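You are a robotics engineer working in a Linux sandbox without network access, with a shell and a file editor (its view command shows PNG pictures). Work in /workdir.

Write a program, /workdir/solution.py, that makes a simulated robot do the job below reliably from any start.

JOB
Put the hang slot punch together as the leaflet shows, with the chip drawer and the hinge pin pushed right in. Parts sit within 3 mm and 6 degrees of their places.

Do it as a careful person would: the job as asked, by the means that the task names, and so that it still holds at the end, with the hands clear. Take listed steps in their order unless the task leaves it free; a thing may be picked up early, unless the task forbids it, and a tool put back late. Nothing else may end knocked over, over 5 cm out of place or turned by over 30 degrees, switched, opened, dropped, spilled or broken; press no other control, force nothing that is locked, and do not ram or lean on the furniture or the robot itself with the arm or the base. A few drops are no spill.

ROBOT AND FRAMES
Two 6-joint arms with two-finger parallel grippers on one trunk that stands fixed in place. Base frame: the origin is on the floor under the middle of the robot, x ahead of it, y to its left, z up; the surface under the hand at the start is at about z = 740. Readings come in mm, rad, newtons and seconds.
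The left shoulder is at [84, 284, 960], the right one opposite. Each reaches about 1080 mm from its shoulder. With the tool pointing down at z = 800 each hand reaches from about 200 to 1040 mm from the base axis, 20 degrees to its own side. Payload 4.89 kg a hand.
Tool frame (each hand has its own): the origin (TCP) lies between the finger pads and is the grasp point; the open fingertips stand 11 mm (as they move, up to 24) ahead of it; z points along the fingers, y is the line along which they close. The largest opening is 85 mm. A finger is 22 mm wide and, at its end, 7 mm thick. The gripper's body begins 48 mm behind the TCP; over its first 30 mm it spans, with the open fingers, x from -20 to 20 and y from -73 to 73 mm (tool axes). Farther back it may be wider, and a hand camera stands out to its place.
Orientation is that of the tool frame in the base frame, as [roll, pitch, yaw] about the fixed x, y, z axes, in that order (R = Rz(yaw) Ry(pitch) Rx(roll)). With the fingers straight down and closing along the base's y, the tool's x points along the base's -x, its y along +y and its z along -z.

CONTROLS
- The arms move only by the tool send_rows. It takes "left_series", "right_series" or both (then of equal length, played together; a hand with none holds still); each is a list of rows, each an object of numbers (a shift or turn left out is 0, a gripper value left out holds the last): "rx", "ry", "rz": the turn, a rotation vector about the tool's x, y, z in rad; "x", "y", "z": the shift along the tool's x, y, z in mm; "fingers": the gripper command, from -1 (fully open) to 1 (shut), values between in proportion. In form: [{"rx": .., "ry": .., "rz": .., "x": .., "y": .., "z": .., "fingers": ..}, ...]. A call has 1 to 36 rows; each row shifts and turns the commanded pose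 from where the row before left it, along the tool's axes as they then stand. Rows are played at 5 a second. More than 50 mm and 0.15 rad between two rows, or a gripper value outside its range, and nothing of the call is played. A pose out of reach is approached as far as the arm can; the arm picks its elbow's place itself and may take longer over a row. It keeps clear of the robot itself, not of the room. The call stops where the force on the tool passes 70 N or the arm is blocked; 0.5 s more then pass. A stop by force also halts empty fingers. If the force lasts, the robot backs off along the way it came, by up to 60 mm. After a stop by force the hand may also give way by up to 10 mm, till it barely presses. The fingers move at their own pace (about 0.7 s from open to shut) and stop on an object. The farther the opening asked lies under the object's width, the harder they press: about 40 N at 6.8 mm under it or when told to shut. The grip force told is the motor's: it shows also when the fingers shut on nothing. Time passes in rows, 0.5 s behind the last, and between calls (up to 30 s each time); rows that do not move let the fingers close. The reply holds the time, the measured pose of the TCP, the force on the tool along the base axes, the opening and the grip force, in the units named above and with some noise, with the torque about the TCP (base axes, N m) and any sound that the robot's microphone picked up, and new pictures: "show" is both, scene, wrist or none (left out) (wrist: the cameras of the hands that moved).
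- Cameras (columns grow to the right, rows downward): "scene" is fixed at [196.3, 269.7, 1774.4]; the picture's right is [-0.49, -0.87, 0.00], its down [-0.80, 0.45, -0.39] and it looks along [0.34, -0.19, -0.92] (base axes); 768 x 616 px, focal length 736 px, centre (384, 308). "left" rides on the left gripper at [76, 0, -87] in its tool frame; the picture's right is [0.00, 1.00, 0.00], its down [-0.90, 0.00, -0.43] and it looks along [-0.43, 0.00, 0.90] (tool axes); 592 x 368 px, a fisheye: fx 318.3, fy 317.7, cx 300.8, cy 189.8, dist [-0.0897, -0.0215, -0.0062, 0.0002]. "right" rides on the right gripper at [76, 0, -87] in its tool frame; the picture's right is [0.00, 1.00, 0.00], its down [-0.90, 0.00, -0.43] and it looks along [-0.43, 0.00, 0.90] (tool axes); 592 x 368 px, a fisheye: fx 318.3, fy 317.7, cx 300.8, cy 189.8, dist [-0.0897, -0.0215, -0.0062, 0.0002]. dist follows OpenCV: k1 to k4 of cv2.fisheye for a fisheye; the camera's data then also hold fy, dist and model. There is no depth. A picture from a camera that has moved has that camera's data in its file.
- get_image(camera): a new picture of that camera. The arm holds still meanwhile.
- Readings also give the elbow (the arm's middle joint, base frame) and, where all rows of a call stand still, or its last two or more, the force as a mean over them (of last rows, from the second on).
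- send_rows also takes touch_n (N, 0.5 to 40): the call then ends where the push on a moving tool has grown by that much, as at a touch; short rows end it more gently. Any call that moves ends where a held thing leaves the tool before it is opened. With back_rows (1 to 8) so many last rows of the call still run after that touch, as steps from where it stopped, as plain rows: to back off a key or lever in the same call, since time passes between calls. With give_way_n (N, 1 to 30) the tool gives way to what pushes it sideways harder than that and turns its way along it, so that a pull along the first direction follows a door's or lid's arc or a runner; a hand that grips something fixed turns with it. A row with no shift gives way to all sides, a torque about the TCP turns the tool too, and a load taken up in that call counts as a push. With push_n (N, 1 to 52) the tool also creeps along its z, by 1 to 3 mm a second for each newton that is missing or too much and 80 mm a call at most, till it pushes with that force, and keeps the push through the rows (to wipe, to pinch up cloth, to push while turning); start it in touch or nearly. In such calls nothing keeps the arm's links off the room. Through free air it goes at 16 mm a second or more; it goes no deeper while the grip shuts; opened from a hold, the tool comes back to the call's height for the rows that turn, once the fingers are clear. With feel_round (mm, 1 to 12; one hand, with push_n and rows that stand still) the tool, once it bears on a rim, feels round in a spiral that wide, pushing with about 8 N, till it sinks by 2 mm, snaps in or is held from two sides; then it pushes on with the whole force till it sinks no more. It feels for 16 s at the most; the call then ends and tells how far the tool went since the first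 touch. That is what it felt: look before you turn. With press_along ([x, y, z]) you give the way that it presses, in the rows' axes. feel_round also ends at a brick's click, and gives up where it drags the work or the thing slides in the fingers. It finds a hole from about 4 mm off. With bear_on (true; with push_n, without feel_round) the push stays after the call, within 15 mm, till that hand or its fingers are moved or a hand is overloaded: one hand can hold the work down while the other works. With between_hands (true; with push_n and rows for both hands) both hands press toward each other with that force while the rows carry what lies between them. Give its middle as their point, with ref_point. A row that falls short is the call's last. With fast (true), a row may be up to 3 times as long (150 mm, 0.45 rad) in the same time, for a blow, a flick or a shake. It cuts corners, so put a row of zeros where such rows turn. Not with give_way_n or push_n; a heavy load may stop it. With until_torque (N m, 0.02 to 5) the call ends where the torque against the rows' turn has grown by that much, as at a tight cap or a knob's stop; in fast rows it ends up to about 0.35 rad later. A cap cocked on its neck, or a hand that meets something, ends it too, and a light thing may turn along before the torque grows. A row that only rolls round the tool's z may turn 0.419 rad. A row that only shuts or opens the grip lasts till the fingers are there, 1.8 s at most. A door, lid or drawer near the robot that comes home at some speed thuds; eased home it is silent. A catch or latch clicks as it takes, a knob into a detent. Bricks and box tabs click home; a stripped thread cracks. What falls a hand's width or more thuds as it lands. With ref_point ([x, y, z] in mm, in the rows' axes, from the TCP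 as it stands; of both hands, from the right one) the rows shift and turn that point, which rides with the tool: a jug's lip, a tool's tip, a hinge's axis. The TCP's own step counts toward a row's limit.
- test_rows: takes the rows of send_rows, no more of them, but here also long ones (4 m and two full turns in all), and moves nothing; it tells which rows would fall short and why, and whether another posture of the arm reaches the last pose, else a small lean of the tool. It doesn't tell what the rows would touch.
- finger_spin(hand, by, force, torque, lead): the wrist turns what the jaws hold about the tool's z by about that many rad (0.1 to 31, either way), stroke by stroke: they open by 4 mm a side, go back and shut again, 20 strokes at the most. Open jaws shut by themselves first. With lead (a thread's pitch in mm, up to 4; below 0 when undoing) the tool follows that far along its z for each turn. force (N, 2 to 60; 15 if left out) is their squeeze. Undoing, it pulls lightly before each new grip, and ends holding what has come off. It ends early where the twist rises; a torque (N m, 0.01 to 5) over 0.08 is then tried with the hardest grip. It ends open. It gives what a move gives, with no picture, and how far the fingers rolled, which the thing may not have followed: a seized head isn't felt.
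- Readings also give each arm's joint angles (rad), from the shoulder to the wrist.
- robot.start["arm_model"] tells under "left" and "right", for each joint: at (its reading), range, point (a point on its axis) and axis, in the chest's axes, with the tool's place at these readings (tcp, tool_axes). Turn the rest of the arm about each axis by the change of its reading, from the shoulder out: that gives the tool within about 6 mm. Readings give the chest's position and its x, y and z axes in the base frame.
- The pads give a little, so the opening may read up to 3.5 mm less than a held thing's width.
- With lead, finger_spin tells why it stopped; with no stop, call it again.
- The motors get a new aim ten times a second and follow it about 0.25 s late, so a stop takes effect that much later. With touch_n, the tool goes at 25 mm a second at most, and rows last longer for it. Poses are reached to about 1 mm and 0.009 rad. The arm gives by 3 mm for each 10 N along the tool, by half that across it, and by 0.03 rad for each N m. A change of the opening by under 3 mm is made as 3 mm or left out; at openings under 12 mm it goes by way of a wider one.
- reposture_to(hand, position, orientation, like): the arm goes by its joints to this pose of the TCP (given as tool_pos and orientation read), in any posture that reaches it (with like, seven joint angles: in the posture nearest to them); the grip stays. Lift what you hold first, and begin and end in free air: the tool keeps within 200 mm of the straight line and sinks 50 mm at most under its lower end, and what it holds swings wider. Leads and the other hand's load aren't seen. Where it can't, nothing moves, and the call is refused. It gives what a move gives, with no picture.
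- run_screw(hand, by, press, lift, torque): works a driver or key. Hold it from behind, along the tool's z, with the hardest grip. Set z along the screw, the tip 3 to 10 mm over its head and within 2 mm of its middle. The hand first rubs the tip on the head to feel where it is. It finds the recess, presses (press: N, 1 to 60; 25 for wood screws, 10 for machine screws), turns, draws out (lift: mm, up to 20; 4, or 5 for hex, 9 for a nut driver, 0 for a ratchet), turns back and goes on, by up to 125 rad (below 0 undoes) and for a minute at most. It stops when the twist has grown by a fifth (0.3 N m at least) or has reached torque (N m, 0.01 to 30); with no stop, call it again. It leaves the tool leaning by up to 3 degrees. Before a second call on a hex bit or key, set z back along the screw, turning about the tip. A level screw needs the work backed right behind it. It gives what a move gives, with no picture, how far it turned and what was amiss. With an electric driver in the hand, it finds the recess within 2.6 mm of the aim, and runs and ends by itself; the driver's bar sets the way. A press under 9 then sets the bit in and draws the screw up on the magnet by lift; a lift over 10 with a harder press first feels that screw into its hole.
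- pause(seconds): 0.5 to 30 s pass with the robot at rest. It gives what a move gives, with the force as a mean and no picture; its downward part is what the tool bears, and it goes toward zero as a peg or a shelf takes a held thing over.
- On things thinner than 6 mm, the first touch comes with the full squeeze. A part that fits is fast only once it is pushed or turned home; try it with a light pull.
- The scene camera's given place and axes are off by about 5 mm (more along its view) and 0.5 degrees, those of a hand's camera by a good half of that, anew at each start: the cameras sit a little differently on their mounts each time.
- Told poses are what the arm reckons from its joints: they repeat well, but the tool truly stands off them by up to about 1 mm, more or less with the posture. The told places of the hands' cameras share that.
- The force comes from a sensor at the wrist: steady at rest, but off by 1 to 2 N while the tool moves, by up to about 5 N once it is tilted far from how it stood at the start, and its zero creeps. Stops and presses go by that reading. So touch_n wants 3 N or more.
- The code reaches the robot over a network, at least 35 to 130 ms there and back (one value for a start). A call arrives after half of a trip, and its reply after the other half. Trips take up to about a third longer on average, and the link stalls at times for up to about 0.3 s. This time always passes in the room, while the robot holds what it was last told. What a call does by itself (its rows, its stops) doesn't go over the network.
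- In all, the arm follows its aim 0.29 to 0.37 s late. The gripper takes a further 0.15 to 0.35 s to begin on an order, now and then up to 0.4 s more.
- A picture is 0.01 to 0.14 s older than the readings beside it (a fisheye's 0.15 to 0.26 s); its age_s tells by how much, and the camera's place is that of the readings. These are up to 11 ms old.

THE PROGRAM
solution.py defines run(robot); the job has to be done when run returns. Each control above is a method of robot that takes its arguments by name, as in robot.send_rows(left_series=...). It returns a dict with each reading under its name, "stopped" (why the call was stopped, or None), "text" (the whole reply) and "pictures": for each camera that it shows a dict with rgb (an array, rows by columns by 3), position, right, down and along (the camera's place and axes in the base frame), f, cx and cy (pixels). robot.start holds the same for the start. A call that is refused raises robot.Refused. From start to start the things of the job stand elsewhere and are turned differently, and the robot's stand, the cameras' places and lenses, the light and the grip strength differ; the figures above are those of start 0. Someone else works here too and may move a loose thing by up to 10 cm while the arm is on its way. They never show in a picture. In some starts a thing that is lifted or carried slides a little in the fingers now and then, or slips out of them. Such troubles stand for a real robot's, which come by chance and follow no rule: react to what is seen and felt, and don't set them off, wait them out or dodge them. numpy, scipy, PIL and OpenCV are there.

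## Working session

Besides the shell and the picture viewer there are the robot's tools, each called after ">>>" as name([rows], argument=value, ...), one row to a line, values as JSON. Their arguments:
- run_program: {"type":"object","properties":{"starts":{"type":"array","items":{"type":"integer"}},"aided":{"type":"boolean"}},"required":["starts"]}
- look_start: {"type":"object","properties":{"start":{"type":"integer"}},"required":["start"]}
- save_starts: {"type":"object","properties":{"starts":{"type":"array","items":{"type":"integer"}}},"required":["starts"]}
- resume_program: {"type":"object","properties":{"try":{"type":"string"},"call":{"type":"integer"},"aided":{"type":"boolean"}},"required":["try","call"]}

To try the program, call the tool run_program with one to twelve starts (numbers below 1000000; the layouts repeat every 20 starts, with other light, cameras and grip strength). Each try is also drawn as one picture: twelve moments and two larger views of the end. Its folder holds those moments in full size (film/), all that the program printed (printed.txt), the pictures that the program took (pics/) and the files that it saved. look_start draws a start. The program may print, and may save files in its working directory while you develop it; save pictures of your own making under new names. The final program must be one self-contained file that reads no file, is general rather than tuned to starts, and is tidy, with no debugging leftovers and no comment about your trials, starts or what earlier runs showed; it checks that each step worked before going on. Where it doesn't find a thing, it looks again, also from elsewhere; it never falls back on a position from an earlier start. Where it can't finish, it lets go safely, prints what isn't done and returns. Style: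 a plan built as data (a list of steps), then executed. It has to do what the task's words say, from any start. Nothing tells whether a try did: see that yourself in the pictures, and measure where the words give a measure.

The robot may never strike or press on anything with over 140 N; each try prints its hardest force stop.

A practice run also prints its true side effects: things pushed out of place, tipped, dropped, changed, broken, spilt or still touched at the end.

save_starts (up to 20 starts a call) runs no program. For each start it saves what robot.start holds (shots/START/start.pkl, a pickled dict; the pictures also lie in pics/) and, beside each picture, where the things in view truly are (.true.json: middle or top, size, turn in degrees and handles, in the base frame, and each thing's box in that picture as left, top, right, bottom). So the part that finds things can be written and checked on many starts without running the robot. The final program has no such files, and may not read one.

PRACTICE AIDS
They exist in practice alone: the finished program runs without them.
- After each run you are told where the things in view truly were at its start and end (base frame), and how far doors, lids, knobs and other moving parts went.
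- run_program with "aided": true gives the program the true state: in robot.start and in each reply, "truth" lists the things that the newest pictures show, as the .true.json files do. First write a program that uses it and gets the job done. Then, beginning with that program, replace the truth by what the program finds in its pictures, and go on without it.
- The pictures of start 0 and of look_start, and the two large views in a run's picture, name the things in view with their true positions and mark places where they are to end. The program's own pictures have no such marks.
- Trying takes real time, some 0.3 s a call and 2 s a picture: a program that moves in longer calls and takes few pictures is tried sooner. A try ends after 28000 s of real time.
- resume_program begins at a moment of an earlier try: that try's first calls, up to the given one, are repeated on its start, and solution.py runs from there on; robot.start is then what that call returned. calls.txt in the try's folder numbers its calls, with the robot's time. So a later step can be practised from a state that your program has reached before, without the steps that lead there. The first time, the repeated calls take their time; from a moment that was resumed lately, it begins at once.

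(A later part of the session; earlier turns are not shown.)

```bash
cd /workdir && cat src/p1_geometry.py src/p2_shapes.py; ls; ls runs 2>/dev/null | tail -30
```

```text
"""Assembles the hang slot punch in the leaflet's order.

Every part has an edge model. Colour says roughly where a part lies, and fitting its edges in the
hand cameras' pictures says exactly where. A held part is measured against the body just before it
goes in, goes in under a force guard, and is looked at again once the fingers have let go.
Lengths are in mm, angles in degrees unless a name says otherwise, poses are 4x4 matrices.
"""
import itertools
import math
from contextlib import suppress
from dataclasses import dataclass, replace
from functools import cached_property, lru_cache

import cv2
import numpy as np
from scipy.spatial import ConvexHull
from scipy.spatial.transform import Rotation

# ---------------------------------------------------------------------------------- geometry

X, Y, Z = np.eye(3)
norm = np.linalg.norm


def cross(a, b):
    return a[..., (1, 2, 0)] * b[..., (2, 0, 1)] - a[..., (2, 0, 1)] * b[..., (1, 2, 0)]


def pose(R=None, p=(0, 0, 0)):
    T = np.eye(4)
    if R is not None:
        T[:3, :3] = R
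    T[:3, 3] = p
    return T


def shift(p):
    return pose(None, p)


def turn(axis, degrees):
    return pose(cv2.Rodrigues(np.asarray(axis, float) * math.radians(degrees))[0])


def inv(T):
    return pose(T[:3, :3].T, -T[:3, :3].T @ T[:3, 3])


def apply(T, points):
    return np.asarray(points, float) @ T[:3, :3].T + T[:3, 3]


def from_twist(v):
    return pose(cv2.Rodrigues(np.array(v[3:], float))[0], v[:3])


def to_twist(T):
    return np.r_[T[:3, 3], Rotation.from_matrix(T[:3, :3]).as_rotvec()]


def apart(A, B, arm):
    """How far two poses are apart, a turn counting as the way it moves a point at `arm`."""
    return norm(to_twist(inv(A) @ B) * (1, 1, 1, arm, arm, arm))


def angle(a, b):
    return math.degrees(math.atan2(norm(cross(a, b)), np.dot(a, b)))


def swing(a, b):
    """The least turn that takes direction a to direction b."""
    axis = cross(a, b)
    if norm(axis) < 1e-9:
        axis = cross(a, np.array([0.36, 0.48, 0.8]))
    return turn(axis / norm(axis), angle(a, b))


def heading(T):
    return math.degrees(math.atan2(T[1, 0], T[0, 0]))


def placed(R, point, at):
    """The pose with the turn of R that brings its own `point` to `at`."""
    return pose(R[:3, :3], np.asarray(at, float) - R[:3, :3] @ np.asarray(point, float))


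class Trouble(Exception):
    """A step did not work out; it may be tried again."""


# ------------------------------------------------------------------------------------ shapes

class Shape:
    """Sample points on a thing's edges, and the convex solids that it is made of."""

    def __init__(self, gap=2.0):
        self.gap, self.samples, self.solids = gap, [], []

    def line(self, a, b, r0=0.0, r1=None):
        """A straight edge; with radii, the two outlines of a round rod along it."""
        a, b = np.array(a, float), np.array(b, float)
        n = max(1, round(norm(b - a) / self.gap))
        for s in (np.arange(n) + 0.5) / n:
            r = r0 if r1 is None else r0 + s * (r1 - r0)
            self.samples += [np.r_[a + s * (b - a), (b - a) / norm(b - a), k] for k in {r, -r}]

    def path(self, points, closed=True):
        for a, b in zip(points, list(points[1:]) + ([points[0]] if closed else [])):
            self.line(a, b)

    def arc(self, centre, u, v, r, start=0, end=360, n=14):
        for a in np.radians(start + (end - start) * (np.arange(n) + 0.5) / n):
            c, s = math.cos(a), math.sin(a)
            self.samples.append(np.r_[centre + r * (c * u + s * v), c * v - s * u, 0])

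    def solid(self, points):
        self.solids.append(np.array(points, float))

    def block(self, xs, ys, zs):
        self.solid(list(itertools.product(xs, ys, zs)))

    def drum(self, a, b, u, v, r):
        self.solid([c + r * (math.cos(t) * u + math.sin(t) * v) for c in (a, b) for t in np.arange(10) * math.pi / 5])

    def prism(self, outline, ys):
        """The edges of an (x, z) outline drawn out along y."""
        for y in ys:
            self.path([(x, y, z) for x, z in outline])
        for x, z in outline:
            self.line((x, ys[0], z), (x, ys[1], z))

    def box(self, xs, ys, zs):
        self.prism([(xs[0], zs[0]), (xs[1], zs[0]), (xs[1], zs[1]), (xs[0], zs[1])], ys)
        self.block(xs, ys, zs)

    def done(self):
        samples = np.array(self.samples).reshape(-1, 7)
        self.points, self.tangents, self.radii = samples[:, :3], samples[:, 3:6], samples[:, 6]
        planes = [np.unique(np.round(ConvexHull(s).equations, 4), axis=0) for s in self.solids]
        self.planes = np.float32([np.resize(p, (max(map(len, planes)), 4)) for p in planes])
        self.corners = np.vstack(self.solids)
        self.centre = (self.corners.min(0) + self.corners.max(0)) / 2
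        self.radius = norm(self.corners - self.centre, axis=1).max()
        self.middles = np.array([solid.mean(0) for solid in self.solids])
        self.cores = -self.distances(self.middles)
        return self

    def outline(self, T, eye):
        """The edge samples that face the eye when the shape is at pose T: points and tangents in the world."""
        eye = apply(inv(T), eye)
        side = cross(self.tangents, self.points - eye)
        across = norm(side, axis=1) + 1e-9
        points = self.points + side * (self.radii / across)[:, None]
        keep = ~self.hides(points, eye) & (across > 0.24 * norm(self.points - eye, axis=1))
        return apply(T, points[keep]), self.tangents[keep] @ T[:3, :3].T

    def heights(self, points):
        """For each solid, each of its faces and each point: how far the point is outside the face."""
        return self.planes @ np.vstack([np.transpose(points), np.ones(len(points))], dtype=np.float32)

    def hides(self, points, eye, shrink=0.25):
        """Which points have a solid between them and the eye."""
        start, end = self.heights(points) + shrink, self.heights([eye]) + shrink
        drop = start - end
        crossing = start / np.where(drop == 0, 1e-9, drop)
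        enter, leave = np.where(drop >= 0, crossing, 0).max(1), np.where(drop < 0, crossing, 1).min(1)
        return ((np.maximum(enter, 0) < np.minimum(leave, 1)) & (end.max(1) > 0)).any(0)

    def distances(self, points):
        """At least how far each point is from the solids; below 0 inside."""
        return self.heights(points).max(1).min(0)


POST_X, POST_Y, POST_TOP = 3.0, 17.0, 57.0
BODY_SIDE, CHEEK_TOP = 38.0, 69.7


def body_shape():
    """Origin under the middle of the base; the tower is at +x, the drawer's tunnel at -y."""
    s, top, side = Shape(), 19.6, BODY_SIDE
    s.line((-59, -28.7, top), (-59, 28.7, top))
    s.line((33.2, -side, top), (33.2, side, top))
    s.path([(-26, -15.7, top), (-9.1, -15.7, top), (-9.1, 15.7, top), (-26, 15.7, top)])
    s.path([(-39.3, -side, 15.4), (-0.9, -side, 15.4), (-0.9, -side, 1.5)], closed=False)
    s.line((-39.3, -side, 1.5), (-39.3, -side, 15.4))
    s.solid([(x, k * y, z) for x, y in ((-59, 28.7), (-56.3, 35.3), (-49.7, side), (59, side))
             for k in (-1, 1) for z in (0, top)])
    for x, z in ((33.2, 52.5), (36.3, 52.5), (53.6, 52.5), (59, 52.5)):
        s.line((x, -28.8, z), (x, 28.8, z))
    for xs, z in (((33.2, 59), 50), ((33.2, 36.3), 52.5), ((53.6, 59), 52.5)):
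        s.block(xs, (-28.8, 28.8), (top, z))
    cheek = [(33.2, top), (33.2, 64.6), (34.7, 68.2), (38.3, CHEEK_TOP),
             (53.9, CHEEK_TOP), (57.5, 68.2), (59, 64.6), (59, top)]
    for k in (-1, 1):
        s.line((-49.7, k * side, top), (33.2, k * side, top))
        s.arc((-49.7, k * 28.7, top), -X, k * Y, 9.3, 0, 90, 6)
        for y, foot in ((k * 28.8, 52.5), (k * side, top)):
            s.path([(x, y, max(z, foot)) for x, z in cheek], closed=False)
            s.arc((45, y, 60), X, Z, 3.35)
        s.solid([(x, k * y, z) for x, z in cheek for y in (28.8, side)])
        foot = np.array([POST_X, k * POST_Y, 0])
        s.line(foot + top * Z, foot + 50 * Z, 2.5)
        s.drum(foot + top * Z, foot + POST_TOP * Z, X, Y, 2.4)
    return s.done()


def plate_shape(front, height, step=None):
    """Die plate or guide block. Origin on the underside between the two post holes."""
    s, ys = Shape(), (-28.55, 28.55)
    if step:
        s.prism([(front, step), (-14, step), (-14, 0), (14, 0), (14, height), (front, height)], ys)
        s.block((front, 14), ys, (step, height))
        s.block((-14, 14), ys, (0, height))
    else:
        s.box((front, 14), ys, (0, height))
    for z, out in ((height, 0.02), (step or 0, -0.02)):
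        s.line((-26, -10.8, z + out), (-26, 10.8, z + out))
        s.arc((-20.3, 0, z + out), X, Y, 5.2, -70, 70, 6)
        for k in (-1, 1):
            s.arc((-23, k * 10.8, z + out), X, k * Y, 3.0, 0, 180, 6)
            s.line((-20, k * 6, z + out), (-20, k * 10.8, z + out))
            s.arc((0, k * POST_Y, height if out > 0 else 0), X, Y, 2.55)
    return s.done()


def head_shape():
    """Origin on the plate's underside between the two post holes; the punch hangs at -x."""
    s, top, tip = Shape(), 7.8, -23.4
    s.box((-28.2, 20.3), (-28.6, 28.6), (0, top))
    for z in (top, top + 3.5):
        s.arc((-0.8, 0, z), X, Y, 6.8, n=20)
    s.drum((-0.8, 0, top), (-0.8, 0, top + 3.5), X, Y, 6.8)
    for k in (-1, 1):
        for z in (0, top):
            s.arc((0, k * POST_Y, z), X, Y, 2.7)
        s.line((-22.9, k * 10.9, 0), (-22.9, k * 10.9, tip), 2.85)
        s.arc((-22.9, k * 10.9, tip), X, k * Y, 2.85, 0, 180, 6)
    s.line((-25.7, -10.9, tip), (-25.7, 10.9, tip))
    s.solid([(-22.9 + 2.85 * math.cos(a), k * (10.9 + 2.85 * math.sin(a)), z)
             for a in np.arange(5) * math.pi / 4 for k in (-1, 1) for z in (0, tip)])
    return s.done()


def drawer_shape():
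    """Origin under the middle of the nose; the handle is at -y."""
    s, rim = Shape(), 11.8
    s.box((-18.5, 18.5), (-67.8, 0), (0.6, rim))
    s.path([(-15.6, -64.9, rim), (15.6, -64.9, rim), (15.6, -2.9, rim), (-15.6, -2.9, rim)])
    s.gap = 1.0
    s.box((-10.9, 10.9), (-83.2, -68.1), (1.0, 16.4))
    return s.done()


def spring_shape():
    """Origin under the middle; the axis is z."""
    s = Shape(gap=1.0)
    s.line(0.8 * Z, 14.8 * Z, 5.8)
    for z in (0.3, 15.3):
        s.arc(z * Z, X, Y, 5.8, n=28)
        s.arc(z * Z, X, Y, 4.0, n=20)
    s.drum(0.2 * Z, 15.4 * Z, X, Y, 5.8)
    return s.done()


def lever_shape():
    """Origin in the middle of the bore; the lever reaches out to -x."""
    s, ys = Shape(), (-27.7, 27.7)
    back = [(7.6, 8.8), (6.3, 11.8), (3.3, 13.1), (-46.7, 14.8), (-99.1, 11.5), (-99.1, 3)]
    for y in ys:
        s.path([(x, y, z) for x, z in back + [(-7.8, 3), (-7.8, -9.6), (7.6, -9.6)]])
        s.arc((0, y, 0), X, Z, 3.25)
    for x, z in ((-99.1, 11.5), (-99.1, 3), (-7.8, -9.6), (7.6, -9.6)):
        s.line((x, ys[0], z), (x, ys[1], z))
    s.line((3.3, ys[0], 8.8), (3.3, ys[1], 8.8), 4.3)
    s.solid([(x, y, z) for x, z in back + [(7.6, 3)] for y in ys])
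    s.block((-7.8, 7.6), ys, (-9.6, 4))
    return s.done()


def pin_shape():
    """Origin in the knob's inner face; the tip is at +y."""
    s = Shape(gap=1.5)
    s.line(0 * Y, 68 * Y, 2.3)
    s.line(68 * Y, 76 * Y, 2.3, 1.6)
    s.arc(76 * Y, X, Z, 1.6, n=8)
    s.line(-14 * Y, 0 * Y, 6.65)
    for y in (-14, 0):
        s.arc(y * Y, X, Z, 6.65, n=24)
    s.drum(-14 * Y, 0 * Y, X, Z, 6.65)
    s.drum(0 * Y, 68 * Y, X, Z, 2.3)
    s.drum(0 * Y, 76 * Y, X, Z, 1.6)
    return s.done()


MAT_HALF, MAT_THICKNESS = np.array([170.0, 400.0]), 6.0


def mat_shape(rim=True):
    """The mat with its wooden rests. Origin in the middle of its top."""
    s = Shape(gap=3.0)
    for xs, ys, top in (((-2.3, 60), (-199.5, -159.5), 14.7), ((-71, -45), (263, 307), 24.7),
                        ((-109, -65), (150, 190), 7.7), ((7, 45), (150, 190), 5.8)):
        for x in xs:
            s.box((x - 3, x + 3), ys, (0, top))
    for y in (-274, -318.7):
        s.box((-89, -71), (y - 4, y + 4), (0, 12))
    if rim:
        s.gap = 8.0
        s.path([(*(MAT_HALF * k), 0) for k in ((1, 1), (1, -1), (-1, -1), (-1, 1))])
    return s.done()


def room_shape():
    """Keep-out zones in the mat's frame: mat, table, the wall on the left, and the leaflet behind the mat."""
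    s = Shape()
    s.block((-MAT_HALF[0], MAT_HALF[0]), (-MAT_HALF[1], MAT_HALF[1]), (-20, 0))
    s.block((-400, 600), (-900, 900), (-200, -MAT_THICKNESS))
    s.block((-900, 900), (612, 900), (-200, 1500))
    s.solid([(x, y, z) for x, z in ((190, -6), (275, 270), (500, 270), (500, -6)) for y in (-330, 330)])
    return s.done()


CAMERA_IN_TOOL = pose(np.array([[0, 1, 0], [-0.9023, 0, -0.4311], [-0.4311, 0, 0.9023]]).T, (76, 0, -87))
FINGER_HALF_WIDTH = 11.0
FINGER_PROFILE = ((0, 7.0, 11), (18, 8.5, 11), (36, 15, 11), (46, 24, 14), (60, 31, 20))


def fingertip(opening):
    """How far the fingertips stand ahead of the TCP."""
    return math.sqrt(57.2 ** 2 - (opening / 2 - 5.5) ** 2) - 33.0


@lru_cache(None)
def gripper_shape(opening):
    """Fingers, body, camera and wrist in the tool frame; `skin` holds points on their surface."""
    s, tip, skin = Shape(), fingertip(opening), []
    ups, thicks, halves = zip(*FINGER_PROFILE)
    for k in (-1, 1):
        for pair in zip(FINGER_PROFILE, FINGER_PROFILE[1:]):
            s.solid([(x, k * (opening / 2 + y), tip - up) for up, thick, half in pair
                     for x in (-half, half) for y in (0, thick)])
        for up in (0, 4, 8, 13, 18, 24, 30, 36, 46, 60):
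            thick, half = np.interp(up, ups, thicks), np.interp(up, ups, halves)
            skin += [(x, k * (opening / 2 + y), tip - up) for x in np.linspace(-half, half, 6)
                     for y in (0, thick / 2, thick)]
    span = 45 + opening / 3
    for xs, ys, zs in (((-20, 20), (-span, span), (-78, -48)), ((-38, 38), (-42, 42), (-150, -78)),
                       ((62, 104), (-22, 22), (-118, -76)), ((-58, 58), (-58, 58), (-290, -150))):
        s.block(xs, ys, zs)
        skin += itertools.product(*(np.linspace(*ends, 4) for ends in (xs, ys, zs)))
    s.skin = np.array(skin)
    return s.done()


dev
pics
runs
shots
solution.py
src
src_old1
src_old2
src_old3
src_old4
start0
tmp
010_start23
010_start25
010_start27
010_start31
010_start36
013_start80
013_start81
013_start82
013_start83
013_start84
013_start85
013_start86
013_start87
013_start88
013_start91
013_start94
013_start96
014_start2
015_start109
015_start110
015_start112
015_start113
015_start115
015_start117
015_start118
015_start119
015_start82
015_start84
015_start88
015_start94
```

```bash
cd /workdir && for s in 109 110 112 113 115 117 118 119 82 84 88 94; do echo "--- $s"; grep -E "push|inspect (chip|hinge)" runs/015_start$s/debug.txt | cut -c1-230; done; cat tmp/t54.py
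```

```text
--- 109
[89]   push 9.0 [-1.1 -2.1  1.4] [-0.4  2.5  0.4] [453.5  99.5 779.3] stopped in row 25 (right hand): the force on the tool changed by as much as was asked; the commanded pose now lies on the row's line, as far along as the tool g
[98]   inspect chip drawer 0.72 [0.15 0.17] [0.594 0.513 0.001] [0.7  0.69] [471.485  41.957 745.716   0.002  -0.     -0.002]
[322]   push 9.4 [ 0.6 -2.8  1.5] [-0.4  1.4 -0.3] [516.6 107.9 825.3] stopped in row 30 (right hand): the force on the tool changed by as much as was asked; the commanded pose now lies on the row's line, as far along as the tool 
[331]   inspect hinge pin 0.7 [0.12 0.24] [0.195 0.438 0.   ] [0.58 0.65] [472.779  49.087 745.88    0.001   0.      0.027]
[339]   inspect chip drawer 0.73 [0.13 0.23] [1.236 0.474 0.001] [0.64 0.8 ] [472.799  49.292 745.521   0.001  -0.002   0.031]
--- 110
[102]   push 10.0 [ 2.3 -3.   1.6] [-0.1  2.8  0.4] [553.9 151.4 779.9] stopped in row 29 (right hand): the force on the tool changed by as much as was asked; the commanded pose now lies on the row's line, as far along as the tool
[111]   inspect chip drawer 0.75 [0.14 0.18] [0.57  0.171 0.   ] [0.75 0.67] [572.754  93.784 746.091   0.002  -0.001  -0.011]
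[375]   push 10.1 [ 3.1 -4.1  0.1] [-1.   1.4  0.9] [618.5 160.  822.8] stopped in row 31 (right hand): the force on the tool changed by as much as was asked; the commanded pose now lies on the row's line, as far along as the tool
[384]   inspect hinge pin 0.71 [0.07 0.22] [0.11  0.379 0.   ] [0.66 0.66] [573.392 102.522 746.123   0.002  -0.      0.013]
[392]   inspect chip drawer 0.53 [0.15 0.21] [0.191 0.434 0.001] [0.73 0.67] [573.581 102.422 746.082   0.     -0.002   0.013]
--- 112
[114]   push 8.6 [ 0.7 -0.6  0.3] [1.8 1.5 1.3] [504.8 157.7 780.1] stopped in row 28 (right hand): the force on the tool changed by as much as was asked; the commanded pose now lies on the row's line, as far along as the tool got
[123]   inspect chip drawer 0.7 [0.12 0.17] [0.594 0.286 0.001] [0.65 0.64] [525.5   101.479 745.939   0.     -0.001  -0.013]
[407]   push 8.1 [ 1.7 -1.  -0.1] [1.7 1.7 0.8] [570.9 165.3 825.5] stopped in row 27 (right hand): the force on the tool changed by as much as was asked; the commanded pose now lies on the row's line, as far along as the tool got
[416]   inspect hinge pin 0.69 [0.08 0.27] [0.031 0.614 0.   ] [0.63 0.6 ] [524.955 108.685 746.209   0.002  -0.      0.015]
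[424]   inspect chip drawer 0.51 [0.12 0.2 ] [-0.182  0.475  0.001] [0.68 0.5 ] [524.861 108.795 745.992   0.     -0.001   0.01 ]
--- 113
[93]   push 9.5 [-0.7 -1.9  0.1] [0.7 3.7 1.3] [554.6  49.5 780.6] stopped in row 28 (right hand): the force on the tool changed by as much as was asked; the commanded pose now lies on the row's line, as far along as the tool got
[102]   inspect chip drawer 0.7 [0.09 0.19] [0.616 0.441 0.001] [0.68 0.67] [573.104 -10.121 745.327   0.001  -0.002  -0.012]
[410]   push 7.8 [-0.1 -2.6  0.4] [-1.   3.7  1.4] [619.5  55.8 824.8] stopped in row 26 (right hand): the force on the tool changed by as much as was asked; the commanded pose now lies on the row's line, as far along as the tool 
[419]   inspect hinge pin 0.69 [0.14 0.23] [0.371 0.314 0.   ] [0.6  0.68] [574.432  -3.851 745.475   0.001  -0.001   0.013]
[427]   inspect chip drawer 0.72 [0.1  0.19] [1.168 0.345 0.001] [0.65 0.67] [574.48   -3.748 745.441   0.     -0.002   0.012]
--- 115
[120]   push 11.6 [-0.2 -2.2 -0.2] [-0.5  2.6  0.2] [504.6 102.1 779.1] stopped in row 28 (right hand): the force on the tool changed by as much as was asked; the commanded pose now lies on the row's line, as far along as the tool
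[129]   inspect chip drawer 0.75 [0.14 0.21] [0.479 0.251 0.001] [0.73 0.69] [524.485  42.905 746.47    0.001  -0.002  -0.009]
[353]   push 9.3 [ 0.8 -2.6  0.3] [-0.5  2.3  0.3] [569.5 109.2 825.3] stopped in row 28 (right hand): the force on the tool changed by as much as was asked; the commanded pose now lies on the row's line, as far along as the tool 
[363]   inspect hinge pin 0.8 [0.08 0.23] [0.336 0.426 0.   ] [0.64 0.65] [525.478  50.282 746.119   0.001  -0.001   0.022]
[371]   inspect chip drawer 0.65 [0.15 0.21] [2.441 0.504 0.001] [0.69 0.66] [526.716  51.578 745.66    0.001   0.002   0.011]
--- 117
[94]   push 10.1 [ 0.5 -1.8  0.9] [-0.2  2.4 -0.2] [556.6 201.4 779.5] stopped in row 29 (right hand): the force on the tool changed by as much as was asked; the commanded pose now lies on the row's line, as far along as the tool 
[103]   inspect chip drawer 0.74 [0.13 0.2 ] [0.623 0.23  0.   ] [0.71 0.67] [576.27  144.298 745.875   0.001  -0.     -0.006]
[333]   push 9.5 [ 1.2 -2.3  0. ] [-1.1  2.4  0.7] [621.5 210.8 825.5] stopped in row 31 (right hand): the force on the tool changed by as much as was asked; the commanded pose now lies on the row's line, as far along as the tool 
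[343]   inspect hinge pin 0.72 [0.09 0.24] [0.26  0.465 0.   ] [0.66 0.66] [577.596 152.434 745.963   0.001  -0.      0.033]
[351]   inspect chip drawer 0.67 [0.12 0.2 ] [1.324 0.365 0.001] [0.73 0.74] [577.632 152.186 745.873  -0.     -0.001   0.031]
--- 118
[92]   push 9.3 [ 1.1 -0.6  0. ] [0.3 3.  0.4] [554.8  49.8 779.8] stopped in row 26 (right hand): the force on the tool changed by as much as was asked; the commanded pose now lies on the row's line, as far along as the tool got
[101]   inspect chip drawer 0.77 [0.12 0.17] [0.491 0.431 0.001] [0.76 0.72] [573.391  -9.254 745.837   0.     -0.001  -0.015]
[329]   push 9.1 [ 0.9 -1.5 -0.2] [0.6 2.  0.9] [619.   56.9 823.7] stopped in row 29 (right hand): the force on the tool changed by as much as was asked; the commanded pose now lies on the row's line, as far along as the tool got
[338]   inspect hinge pin 0.8 [0.14 0.26] [0.4   0.451 0.   ] [0.65 0.74] [574.291  -2.18  745.826   0.001  -0.      0.014]
[346]   inspect chip drawer 0.74 [0.13 0.16] [1.122 0.416 0.   ] [0.72 0.75] [574.414  -1.942 745.661   0.001  -0.002   0.012]
--- 119
[92]   push 8.4 [ 0.  -2.4 -0.6] [-0.7  2.9 -0.1] [454.3 148.9 781. ] stopped in row 30 (right hand): the force on the tool changed by as much as was asked; the commanded pose now lies on the row's line, as far along as the tool g
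[101]   inspect chip drawer 0.7 [0.15 0.19] [0.715 0.234 0.   ] [0.7  0.67] [472.477  91.463 745.414  -0.     -0.001  -0.007]
[139]   inspect chip drawer 0.62 [0.15 0.2 ] [0.861 0.31  0.001] [0.54 0.49] [472.491  91.566 746.      0.001  -0.     -0.005]
[482]   push 7.6 [ 1.4 -2.1 -0.7] [-2.   2.8 -1.2] [516.  155.6 825.8] stopped in row 27 (right hand): the force on the tool changed by as much as was asked; the commanded pose now lies on the row's line, as far along as the tool 
[491]   inspect hinge pin 0.67 [0.12 0.17] [0.291 0.436 0.   ] [0.68 0.63] [471.888  97.591 745.676   0.001   0.001   0.022]
[499]   inspect chip drawer 0.64 [0.11 0.21] [1.415 0.514 0.001] [0.71 0.65] [472.09   97.468 745.619  -0.001  -0.001   0.016]
--- 82
[107]   push 10.1 [ 1.  -1.7 -0.4] [-0.9  3.7  0.8] [453.7  49.4 780.3] stopped in row 28 (right hand): the force on the tool changed by as much as was asked; the commanded pose now lies on the row's line, as far along as the tool
[116]   inspect chip drawer 0.77 [0.09 0.19] [0.732 0.321 0.001] [0.64 0.67] [473.886  -8.4   746.036   0.001  -0.002  -0.009]
[337]   push 7.7 [ 2.4 -1.2 -0.5] [-0.9  4.7  1. ] [519.4  55.4 824.9] stopped in row 27 (right hand): the force on the tool changed by as much as was asked; the commanded pose now lies on the row's line, as far along as the tool 
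[346]   inspect hinge pin 0.72 [0.12 0.23] [0.373 0.42  0.   ] [0.62 0.65] [474.814  -2.612 746.169   0.002  -0.001   0.014]
[354]   inspect chip drawer 0.68 [0.14 0.18] [0.979 0.339 0.001] [0.58 0.68] [474.924  -2.637 745.704   0.001  -0.003   0.011]
--- 84
[111]   push 10.6 [ 0.1 -2.1  0.3] [0.5 2.1 1. ] [505.2  49.9 780.1] stopped in row 29 (right hand): the force on the tool changed by as much as was asked; the commanded pose now lies on the row's line, as far along as the tool go
[120]   inspect chip drawer 0.73 [0.09 0.17] [0.675 0.475 0.001] [0.71 0.64] [525.309  -8.001 745.87    0.001  -0.     -0.002]
[347]   push 9.4 [ 1.8 -3.7  0. ] [-0.6  1.1  0.8] [571.3  57.1 824.2] stopped in row 30 (right hand): the force on the tool changed by as much as was asked; the commanded pose now lies on the row's line, as far along as the tool 
[356]   inspect hinge pin 0.73 [0.1  0.29] [0.261 0.368 0.   ] [0.61 0.63] [526.727  -1.526 746.068   0.001  -0.001   0.018]
[364]   inspect chip drawer 0.69 [0.1  0.19] [1.346 0.537 0.001] [0.62 0.62] [526.743  -1.077 745.591   0.     -0.001   0.016]
--- 88
[92]   push 8.6 [-0.6 -1.9 -0.5] [-1.2  2.7 -0.8] [454.   49.9 780.5] stopped in row 26 (right hand): the force on the tool changed by as much as was asked; the commanded pose now lies on the row's line, as far along as the tool g
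[101]   inspect chip drawer 0.72 [0.1  0.18] [0.629 0.397 0.001] [0.7  0.63] [475.346  -7.931 746.033   0.001  -0.001  -0.014]
[374]   push 8.3 [ 0.9 -2.2  0.3] [-0.8  2.7 -0.9] [520.7  57.5 822.7] stopped in row 25 (right hand): the force on the tool changed by as much as was asked; the commanded pose now lies on the row's line, as far along as the tool 
[383]   inspect hinge pin 0.7 [0.1 0.2] [0.136 0.466 0.   ] [0.57 0.57] [475.626  -0.671 745.959   0.001   0.      0.016]
[391]   inspect chip drawer 0.63 [0.09 0.18] [1.175 0.367 0.001] [0.68 0.58] [475.864  -0.412 745.712   0.001  -0.002   0.014]
--- 94
[121]   push 12.2 [ 0.3 -1.6 -0.6] [-0.1  2.6  2.3] [403.7  51.2 780.3] stopped in row 13 (right hand): the force on the tool changed by as much as was asked; the commanded pose now lies on the row's line, as far along as the tool
[130]   inspect chip drawer 0.72 [0.13 0.18] [0.678 0.404 0.001] [0.69 0.67] [422.881  -6.889 745.403   0.001  -0.002  -0.005]
[391]   push 6.9 [ 0.3 -3.2  1.7] [0.  2.9 1.8] [468.3  58.4 823.5] stopped in row 22 (right hand): the force on the tool changed by as much as was asked; the commanded pose now lies on the row's line, as far along as the tool got
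[400]   inspect hinge pin 0.7 [0.12 0.23] [0.144 0.446 0.   ] [0.65 0.64] [423.569  -0.785 745.424   0.001  -0.002   0.017]
[408]   inspect chip drawer 0.7 [0.15 0.16] [1.163 0.403 0.001] [0.63 0.6 ] [423.15   -0.612 745.325   0.001  -0.      0.016]
import sys; sys.path.insert(0,'/workdir/dev')
from show import *
for run in sys.argv[1:]:
    L=load(run); last=None; out=[]
    for i,(n,kw,r) in enumerate(L['calls'],1):
        T={t['name']:t for t in r.get('truth') or []}
        if 'chip drawer' in T and 'slot punch body' in T:
            d,b=T['chip drawer'],T['slot punch body']; k=(d['centre'][1]-b['centre'][1],b['centre'][1],b['yaw'],b['tilt'])
            if abs(k[0])<20 and k!=last: out.append(f'{i}:{k[0]:.0f}(y{k[1]:.0f} w{k[2]:.0f} t{k[3]})')
            last=k
    print(run,*out)
```

```bash
cd /workdir && ls runs/015_start115 && tail -40 runs/015_start115/printed.txt | cut -c1-400
```

```text
calls.txt
debug.txt
film
film.png
log.pkl
pics
printed.txt
solution.py
last look at the drawer: the chip drawer does not sit in its place
The punch is put together.
cpu 57 pictures 86
```

```bash
cd /workdir && cat dev/sub.py; cat tmp/t36.py; echo ------; cat tmp/t39.py; echo -----; cat dev/show.py; cat dev/hook.py
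```

```text
def sub(p,a,b,n=1):
    p=p if '/' in p else __import__('glob').glob(f'/workdir/src/{p}*.py')[0]
    s=open(p).read(); assert s.count(a)>=1,(p,a); assert n==0 or s.count(a)==n,(p,a,s.count(a)); open(p,'w').write(s.replace(a,b))
def between(p,a,b,new):
    p=__import__('glob').glob(f'/workdir/src/{p}*.py')[0]
    s=open(p).read(); i=s.index(a); j=s.index(b,i) if b else len(s); open(p,'w').write(s[:i]+new+s[j:])
"""close stage on run 010 close-ups"""
from sys import path, argv; path.insert(0,'/workdir/dev')
from data import *
import sol, re; sol.print=lambda *a:0
from t15 import fake
from t35 import stats
def cases(run):
    r,st=run.split('_'); L=load(run)
    for line in open(f'/workdir/runs/{int(r):03d}_start{st}/debug.txt'):
        m=re.match(r'\[(\d+)\] found (\D+) \[(.*?)\].* (\S+)$',line)
        if m:
            call=int(m[1]); idx=[i for i,v in enumerate(L['views']) if v['call']<=call][-2:]
            F=[f for f in L['fits'] if [i for i,_ in f['views']]==idx and f['things'][0][0]==m[2]][0]
            yield L,idx,F,m[2],np.array(m[3].split(),float),float(m[4]),call
def setup(L,idx,F,name):
    body=Part(BODY); body.put(next(T for n,T in F['blockers'] if 'body' in n)); b=fake(Frame(next(T for n,T in F['blockers'] if n=='mat'),shape=mat_shape()),body)
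    for n,T in F['blockers']:
        for p in b.parts:
            if p.name==n and p.T is None:
                if min(norm(apply(body.T@s.seat,p.shape.centre)-apply(T,p.shape.centre)) for s in PLAN if s.kind is p.kind)<6: p.put(inv(body.T)@T,None,body); p.fitted=True
                else: p.lay(T)
                break
    p=next(p for p in b.parts if p.name==name and p.T is None)
    truth=[t for i in idx for t in L['views'][i]['truth']]
    return b,p,[getview(L,i) for i in idx],truth
if __name__=='__main__':
  rng=np.random.default_rng(0)
  for run in argv[1:]:
    for L,idx,F,name,c,old,call in cases(run):
        if run=='10_23' and call>330: break
        b,p,views,truth=setup(L,idx,F,name); f=Finder(b); t0=time.time()
        try: sc=f.best_pose(p,views,c+np.r_[rng.uniform(-5,5,2),0])
        except Trouble as e: print(run,call,e); continue
        d=min([norm(p.centre-t['centre']) for t in truth if t['name']==name],default=99)
        print(run,call,'TRUE ' if d<5 else 'false',name.split()[-1],'old',old,'new',round(sc,2),'d',round(d,1),f.taken(p,p.world),stats(Search(b,p,views),p) if p.kind.slight else '',round(time.time()-t0,1),flush=True)
------
"""true close cases, several offsets"""
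from t36 import *
from t17 import true_pose
rng=np.random.default_rng(1)
def all_cases():
    for run in ('10_20','10_23','10_27','10_36'):
        for L,idx,F,name,c,old,call in cases(run):
            if run=='10_23' and call>330: break
            truth=[t for i in idx for t in L['views'][i]['truth'] if t['name']==name and norm(c-t['centre'])<5]
            if truth and norm((c-[T for n,T in F['blockers'] if 'body' in n][0][:3,3])[:2])>40:
                yield f'{run}:{call}',(lambda L=L,idx=idx,F=F,name=name: setup(L,idx,F,name)[:3]),truth[-1]
    Ls={}
    for run,idx,name,t,m in pickle.load(open('/workdir/tmp/cases.pkl','rb')):
        L=Ls.get(run) or Ls.setdefault(run,load(run))
        def make(L=L,idx=idx,m=m,run=run,name=name):
            views=[getview(L,i) for i in idx]
            for v in views: v.mount.T=m
            mm=mat_of(run if run!='7' else '7_13'); body=Part(BODY); body.put(shift(mm+(42,0,0))); b=fake(Frame(shift(mm),shape=mat_shape()),body)
            return b,[q for q in b.parts if q.name==name][0],views
        yield f'{run}:{idx[0]}',make,t
if __name__=='__main__':
  for k,(tag,make,t) in enumerate(all_cases()):
    if k%2!=int(argv[1]): continue
    out=[]; t0=time.time()
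    for r in range(3):
        b,p,views=make()
        if r==2: p.stances=p.kind.stances
        sc=Finder(b).best_pose(p,views,np.array(t['centre'])+np.r_[rng.uniform(-7,7,2),0]); out.append((round(float(sc),2),round(float(norm(p.centre-t['centre'])),1)))
    S=[o[0] for o in out]
    print('BAD' if max(S)-min(S)>0.05 or min(S)<0.55 else 'ok',tag,p.name.split()[-1],out,round(time.time()-t0,1),flush=True)
-----
"""show.py RUN 'fit indices or name' [cols] : overlays of logged fits"""
import sys, pickle, glob; sys.path.insert(0, '/workdir/dev')
from sol import *
from mont import mont, lab
np.set_printoptions(suppress=True, linewidth=200)
KINDS = {k.name: k for k in (BODY, DRAWER, DIE, GUIDE, SPRING, HEAD, LEVER, PIN)}
SH = {n: k.shape for n, k in KINDS.items()}; SH['mat'] = mat_shape()
def load(run):
    r, _, st = str(run).partition('_')
    return pickle.load(open(glob.glob(f'/workdir/runs/{int(r):03d}_start{st or "*"}/log.pkl')[0], 'rb'))
def getview(L, i, world=None):
    d = L['views'][i]; p = dict(d['picture']); p['rgb'] = cv2.imdecode(p['rgb'], 1)
    v = View(p, Frame(d['mount']), [Frame(T, shape=gripper_shape(o)) for T, o in d['grippers']])
    if world is not None: v.mount.T = inv(v.told) @ world
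    return v
def overlay(v, things, blockers=(), size=(560, 420), whole=False, label='', first_only=False, gam=0.65):
    P = []
    for t in things:
        pts, tan = v.visible(t.shape, t.world, [o for o in (*things, *blockers, *v.grippers) if o is not t])
        if len(pts):
            n, off, w = v.edges(pts, tan, 2); P.append(np.c_[v.project(pts), off, w])
    box = (P[0] if first_only else np.vstack(P))[:, :2] if P else None
    if whole or not P: lo, hi = np.zeros(2, int), v.size
    else: lo, hi = np.maximum(box.min(0) - 20, 0).astype(int), np.minimum(box.max(0) + 20, v.size).astype(int)
    im = v.rgb[lo[1]:hi[1], lo[0]:hi[0]]; sc = min(size[0] / im.shape[1], size[1] / im.shape[0])
    im = (255 * (cv2.resize(im, None, fx=sc, fy=sc, interpolation=cv2.INTER_CUBIC) / 255.) ** gam).astype(np.uint8)
    for x, y, off, w in (np.vstack(P) if P else []):
        c = (0, 0, 255) if w == 0 else ((0, 255, 0) if abs(off) < 0.7 else (255, 0, 0))
        cv2.circle(im, tuple(int(round(a * 8)) for a in (np.array([x, y]) - lo + 0.5) * sc - 0.5), 6, c, -1, cv2.LINE_AA, 3)
    return lab(im, label)
def fit_images(L, k, **kw):
    f = L['fits'][k]
    things = [Frame(T, shape=SH[n]) for n, T, _, _ in f['things']]; bl = [Frame(T, shape=SH[n]) for n, T in f['blockers']]
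    return [overlay(getview(L, i, W), things, bl, label=f"f{k} v{i} " + ' '.join(f"{t[0].split()[-1]} {t[3]:.2f}" for t in f['things']), **kw) for i, W in f['views']]
if __name__ == '__main__':
    L = load(sys.argv[1])
    if len(sys.argv) == 2:
        last = None
        for k, f in enumerate(L['fits']):
            key = ([i for i, _ in f['views']], [t[0].split()[-1] for t in f['things']])
            if key != last: print(f"\nf{k}", *key, 'call', L['views'][key[0][0]]['call'], end=' ')
            print('/'.join(f'{t[3]:.2f}' for t in f['things']), end=' '); last = key
        print()
    else:
        ims = []
        for a in sys.argv[2].split(','):
            ims += [overlay(getview(L, int(a[1:])), [], label=a, size=(592, 420))] if a[0] == 'v' else fit_images(L, int(a), whole='w' in sys.argv[4:], first_only='f' in sys.argv[4:])
        mont(ims, int(sys.argv[3]) if len(sys.argv) > 3 else 3, '/workdir/tmp/m.png')


# ---- development logging (left out of the final build)
import pickle as _pickle, traceback as _traceback, time as _time
np.set_printoptions(suppress=True, linewidth=200)
_LOG = dict(views=[], fits=[], calls=[])
_fit, _run, _view_init = fit, run, View.__init__
_NCALL = [0]
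import builtins as _builtins
_DBG = open('debug.txt', 'w')
def _dbg(*a):
    _builtins.print(f'[{_NCALL[0]}]', *a, file=_DBG, flush=True)
def print(*a):
    _builtins.print(*a); _dbg(*a)

def _init(self, picture, mount, grippers=()):
    _view_init(self, picture, mount, grippers)
    self.index = len(_LOG['views'])
    _LOG['views'].append(dict(picture={k: (v if k != 'rgb' else cv2.imencode('.png', v)[1]) for k, v in picture.items()},
                              mount=mount.T, grippers=[(g.T, g.opening) for g in grippers], truth=_LOG.get('truth'), call=_NCALL[0]))
View.__init__ = _init
_gr = Arm.gripper.fget
def _gripper(self):
    g = _gr(self); g.opening = round(self.opening); return g
Arm.gripper = property(_gripper)

_best_fit = best_fit
_DEPTH = [0]
def best_fit(thing, frame, starts, views, reaches, blockers=()):
    before = [thing.world]
    _DEPTH[0] += 1
    out = _best_fit(thing, frame, starts, views, reaches, blockers)
    _DEPTH[0] -= 1
    _note([thing], before, views, blockers)
    return out

def fit(things, views, reaches=ROUGH, blockers=()):
    before = [t.world for t in things]
    out = _fit(things, views, reaches, blockers)
    if not _DEPTH[0]:
        _note(things, before, views, blockers)
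    return out

def _note(things, before, views, blockers):
    _LOG['fits'].append(dict(things=[(getattr(t, 'name', 'mat'), t.world, b, t.score) for t, b in zip(things, before)],
                             views=[(v.index, v.world) for v in views],
                             blockers=[(getattr(t, 'name', 'mat'), t.world) for t in blockers if t not in things]))

class _Proxy:
    def __init__(self, robot):
        self._r = robot; self.start = robot.start; self.Refused = robot.Refused
    def __getattr__(self, name):
        f = getattr(self._r, name)
        def call(**kw):
            _NCALL[0] += 1
            r = f(**kw)
            if r.get('truth'): _LOG['truth'] = r['truth']
            _LOG.setdefault('cpu', []).append(_time.process_time())
            _LOG['calls'].append((name, {k: v for k, v in kw.items()}, {k: v for k, v in r.items() if k != 'pictures'}))
            for line in r['text'].split('\n'):
                if any(w in line for w in ('sound', 'heard', 'click', 'thud', 'left the')):
                    _dbg('   !!', line[:200])
            return r
        return call

def run(robot):
    t0 = _time.process_time()
    try:
        _run(_Proxy(robot))
    except Exception:
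        print(_traceback.format_exc()[-1500:])
    finally:
        print('cpu', round(_time.process_time() - t0), 'pictures', len(_LOG['views']))
        _pickle.dump(_LOG, open('log.pkl', 'wb'))
```

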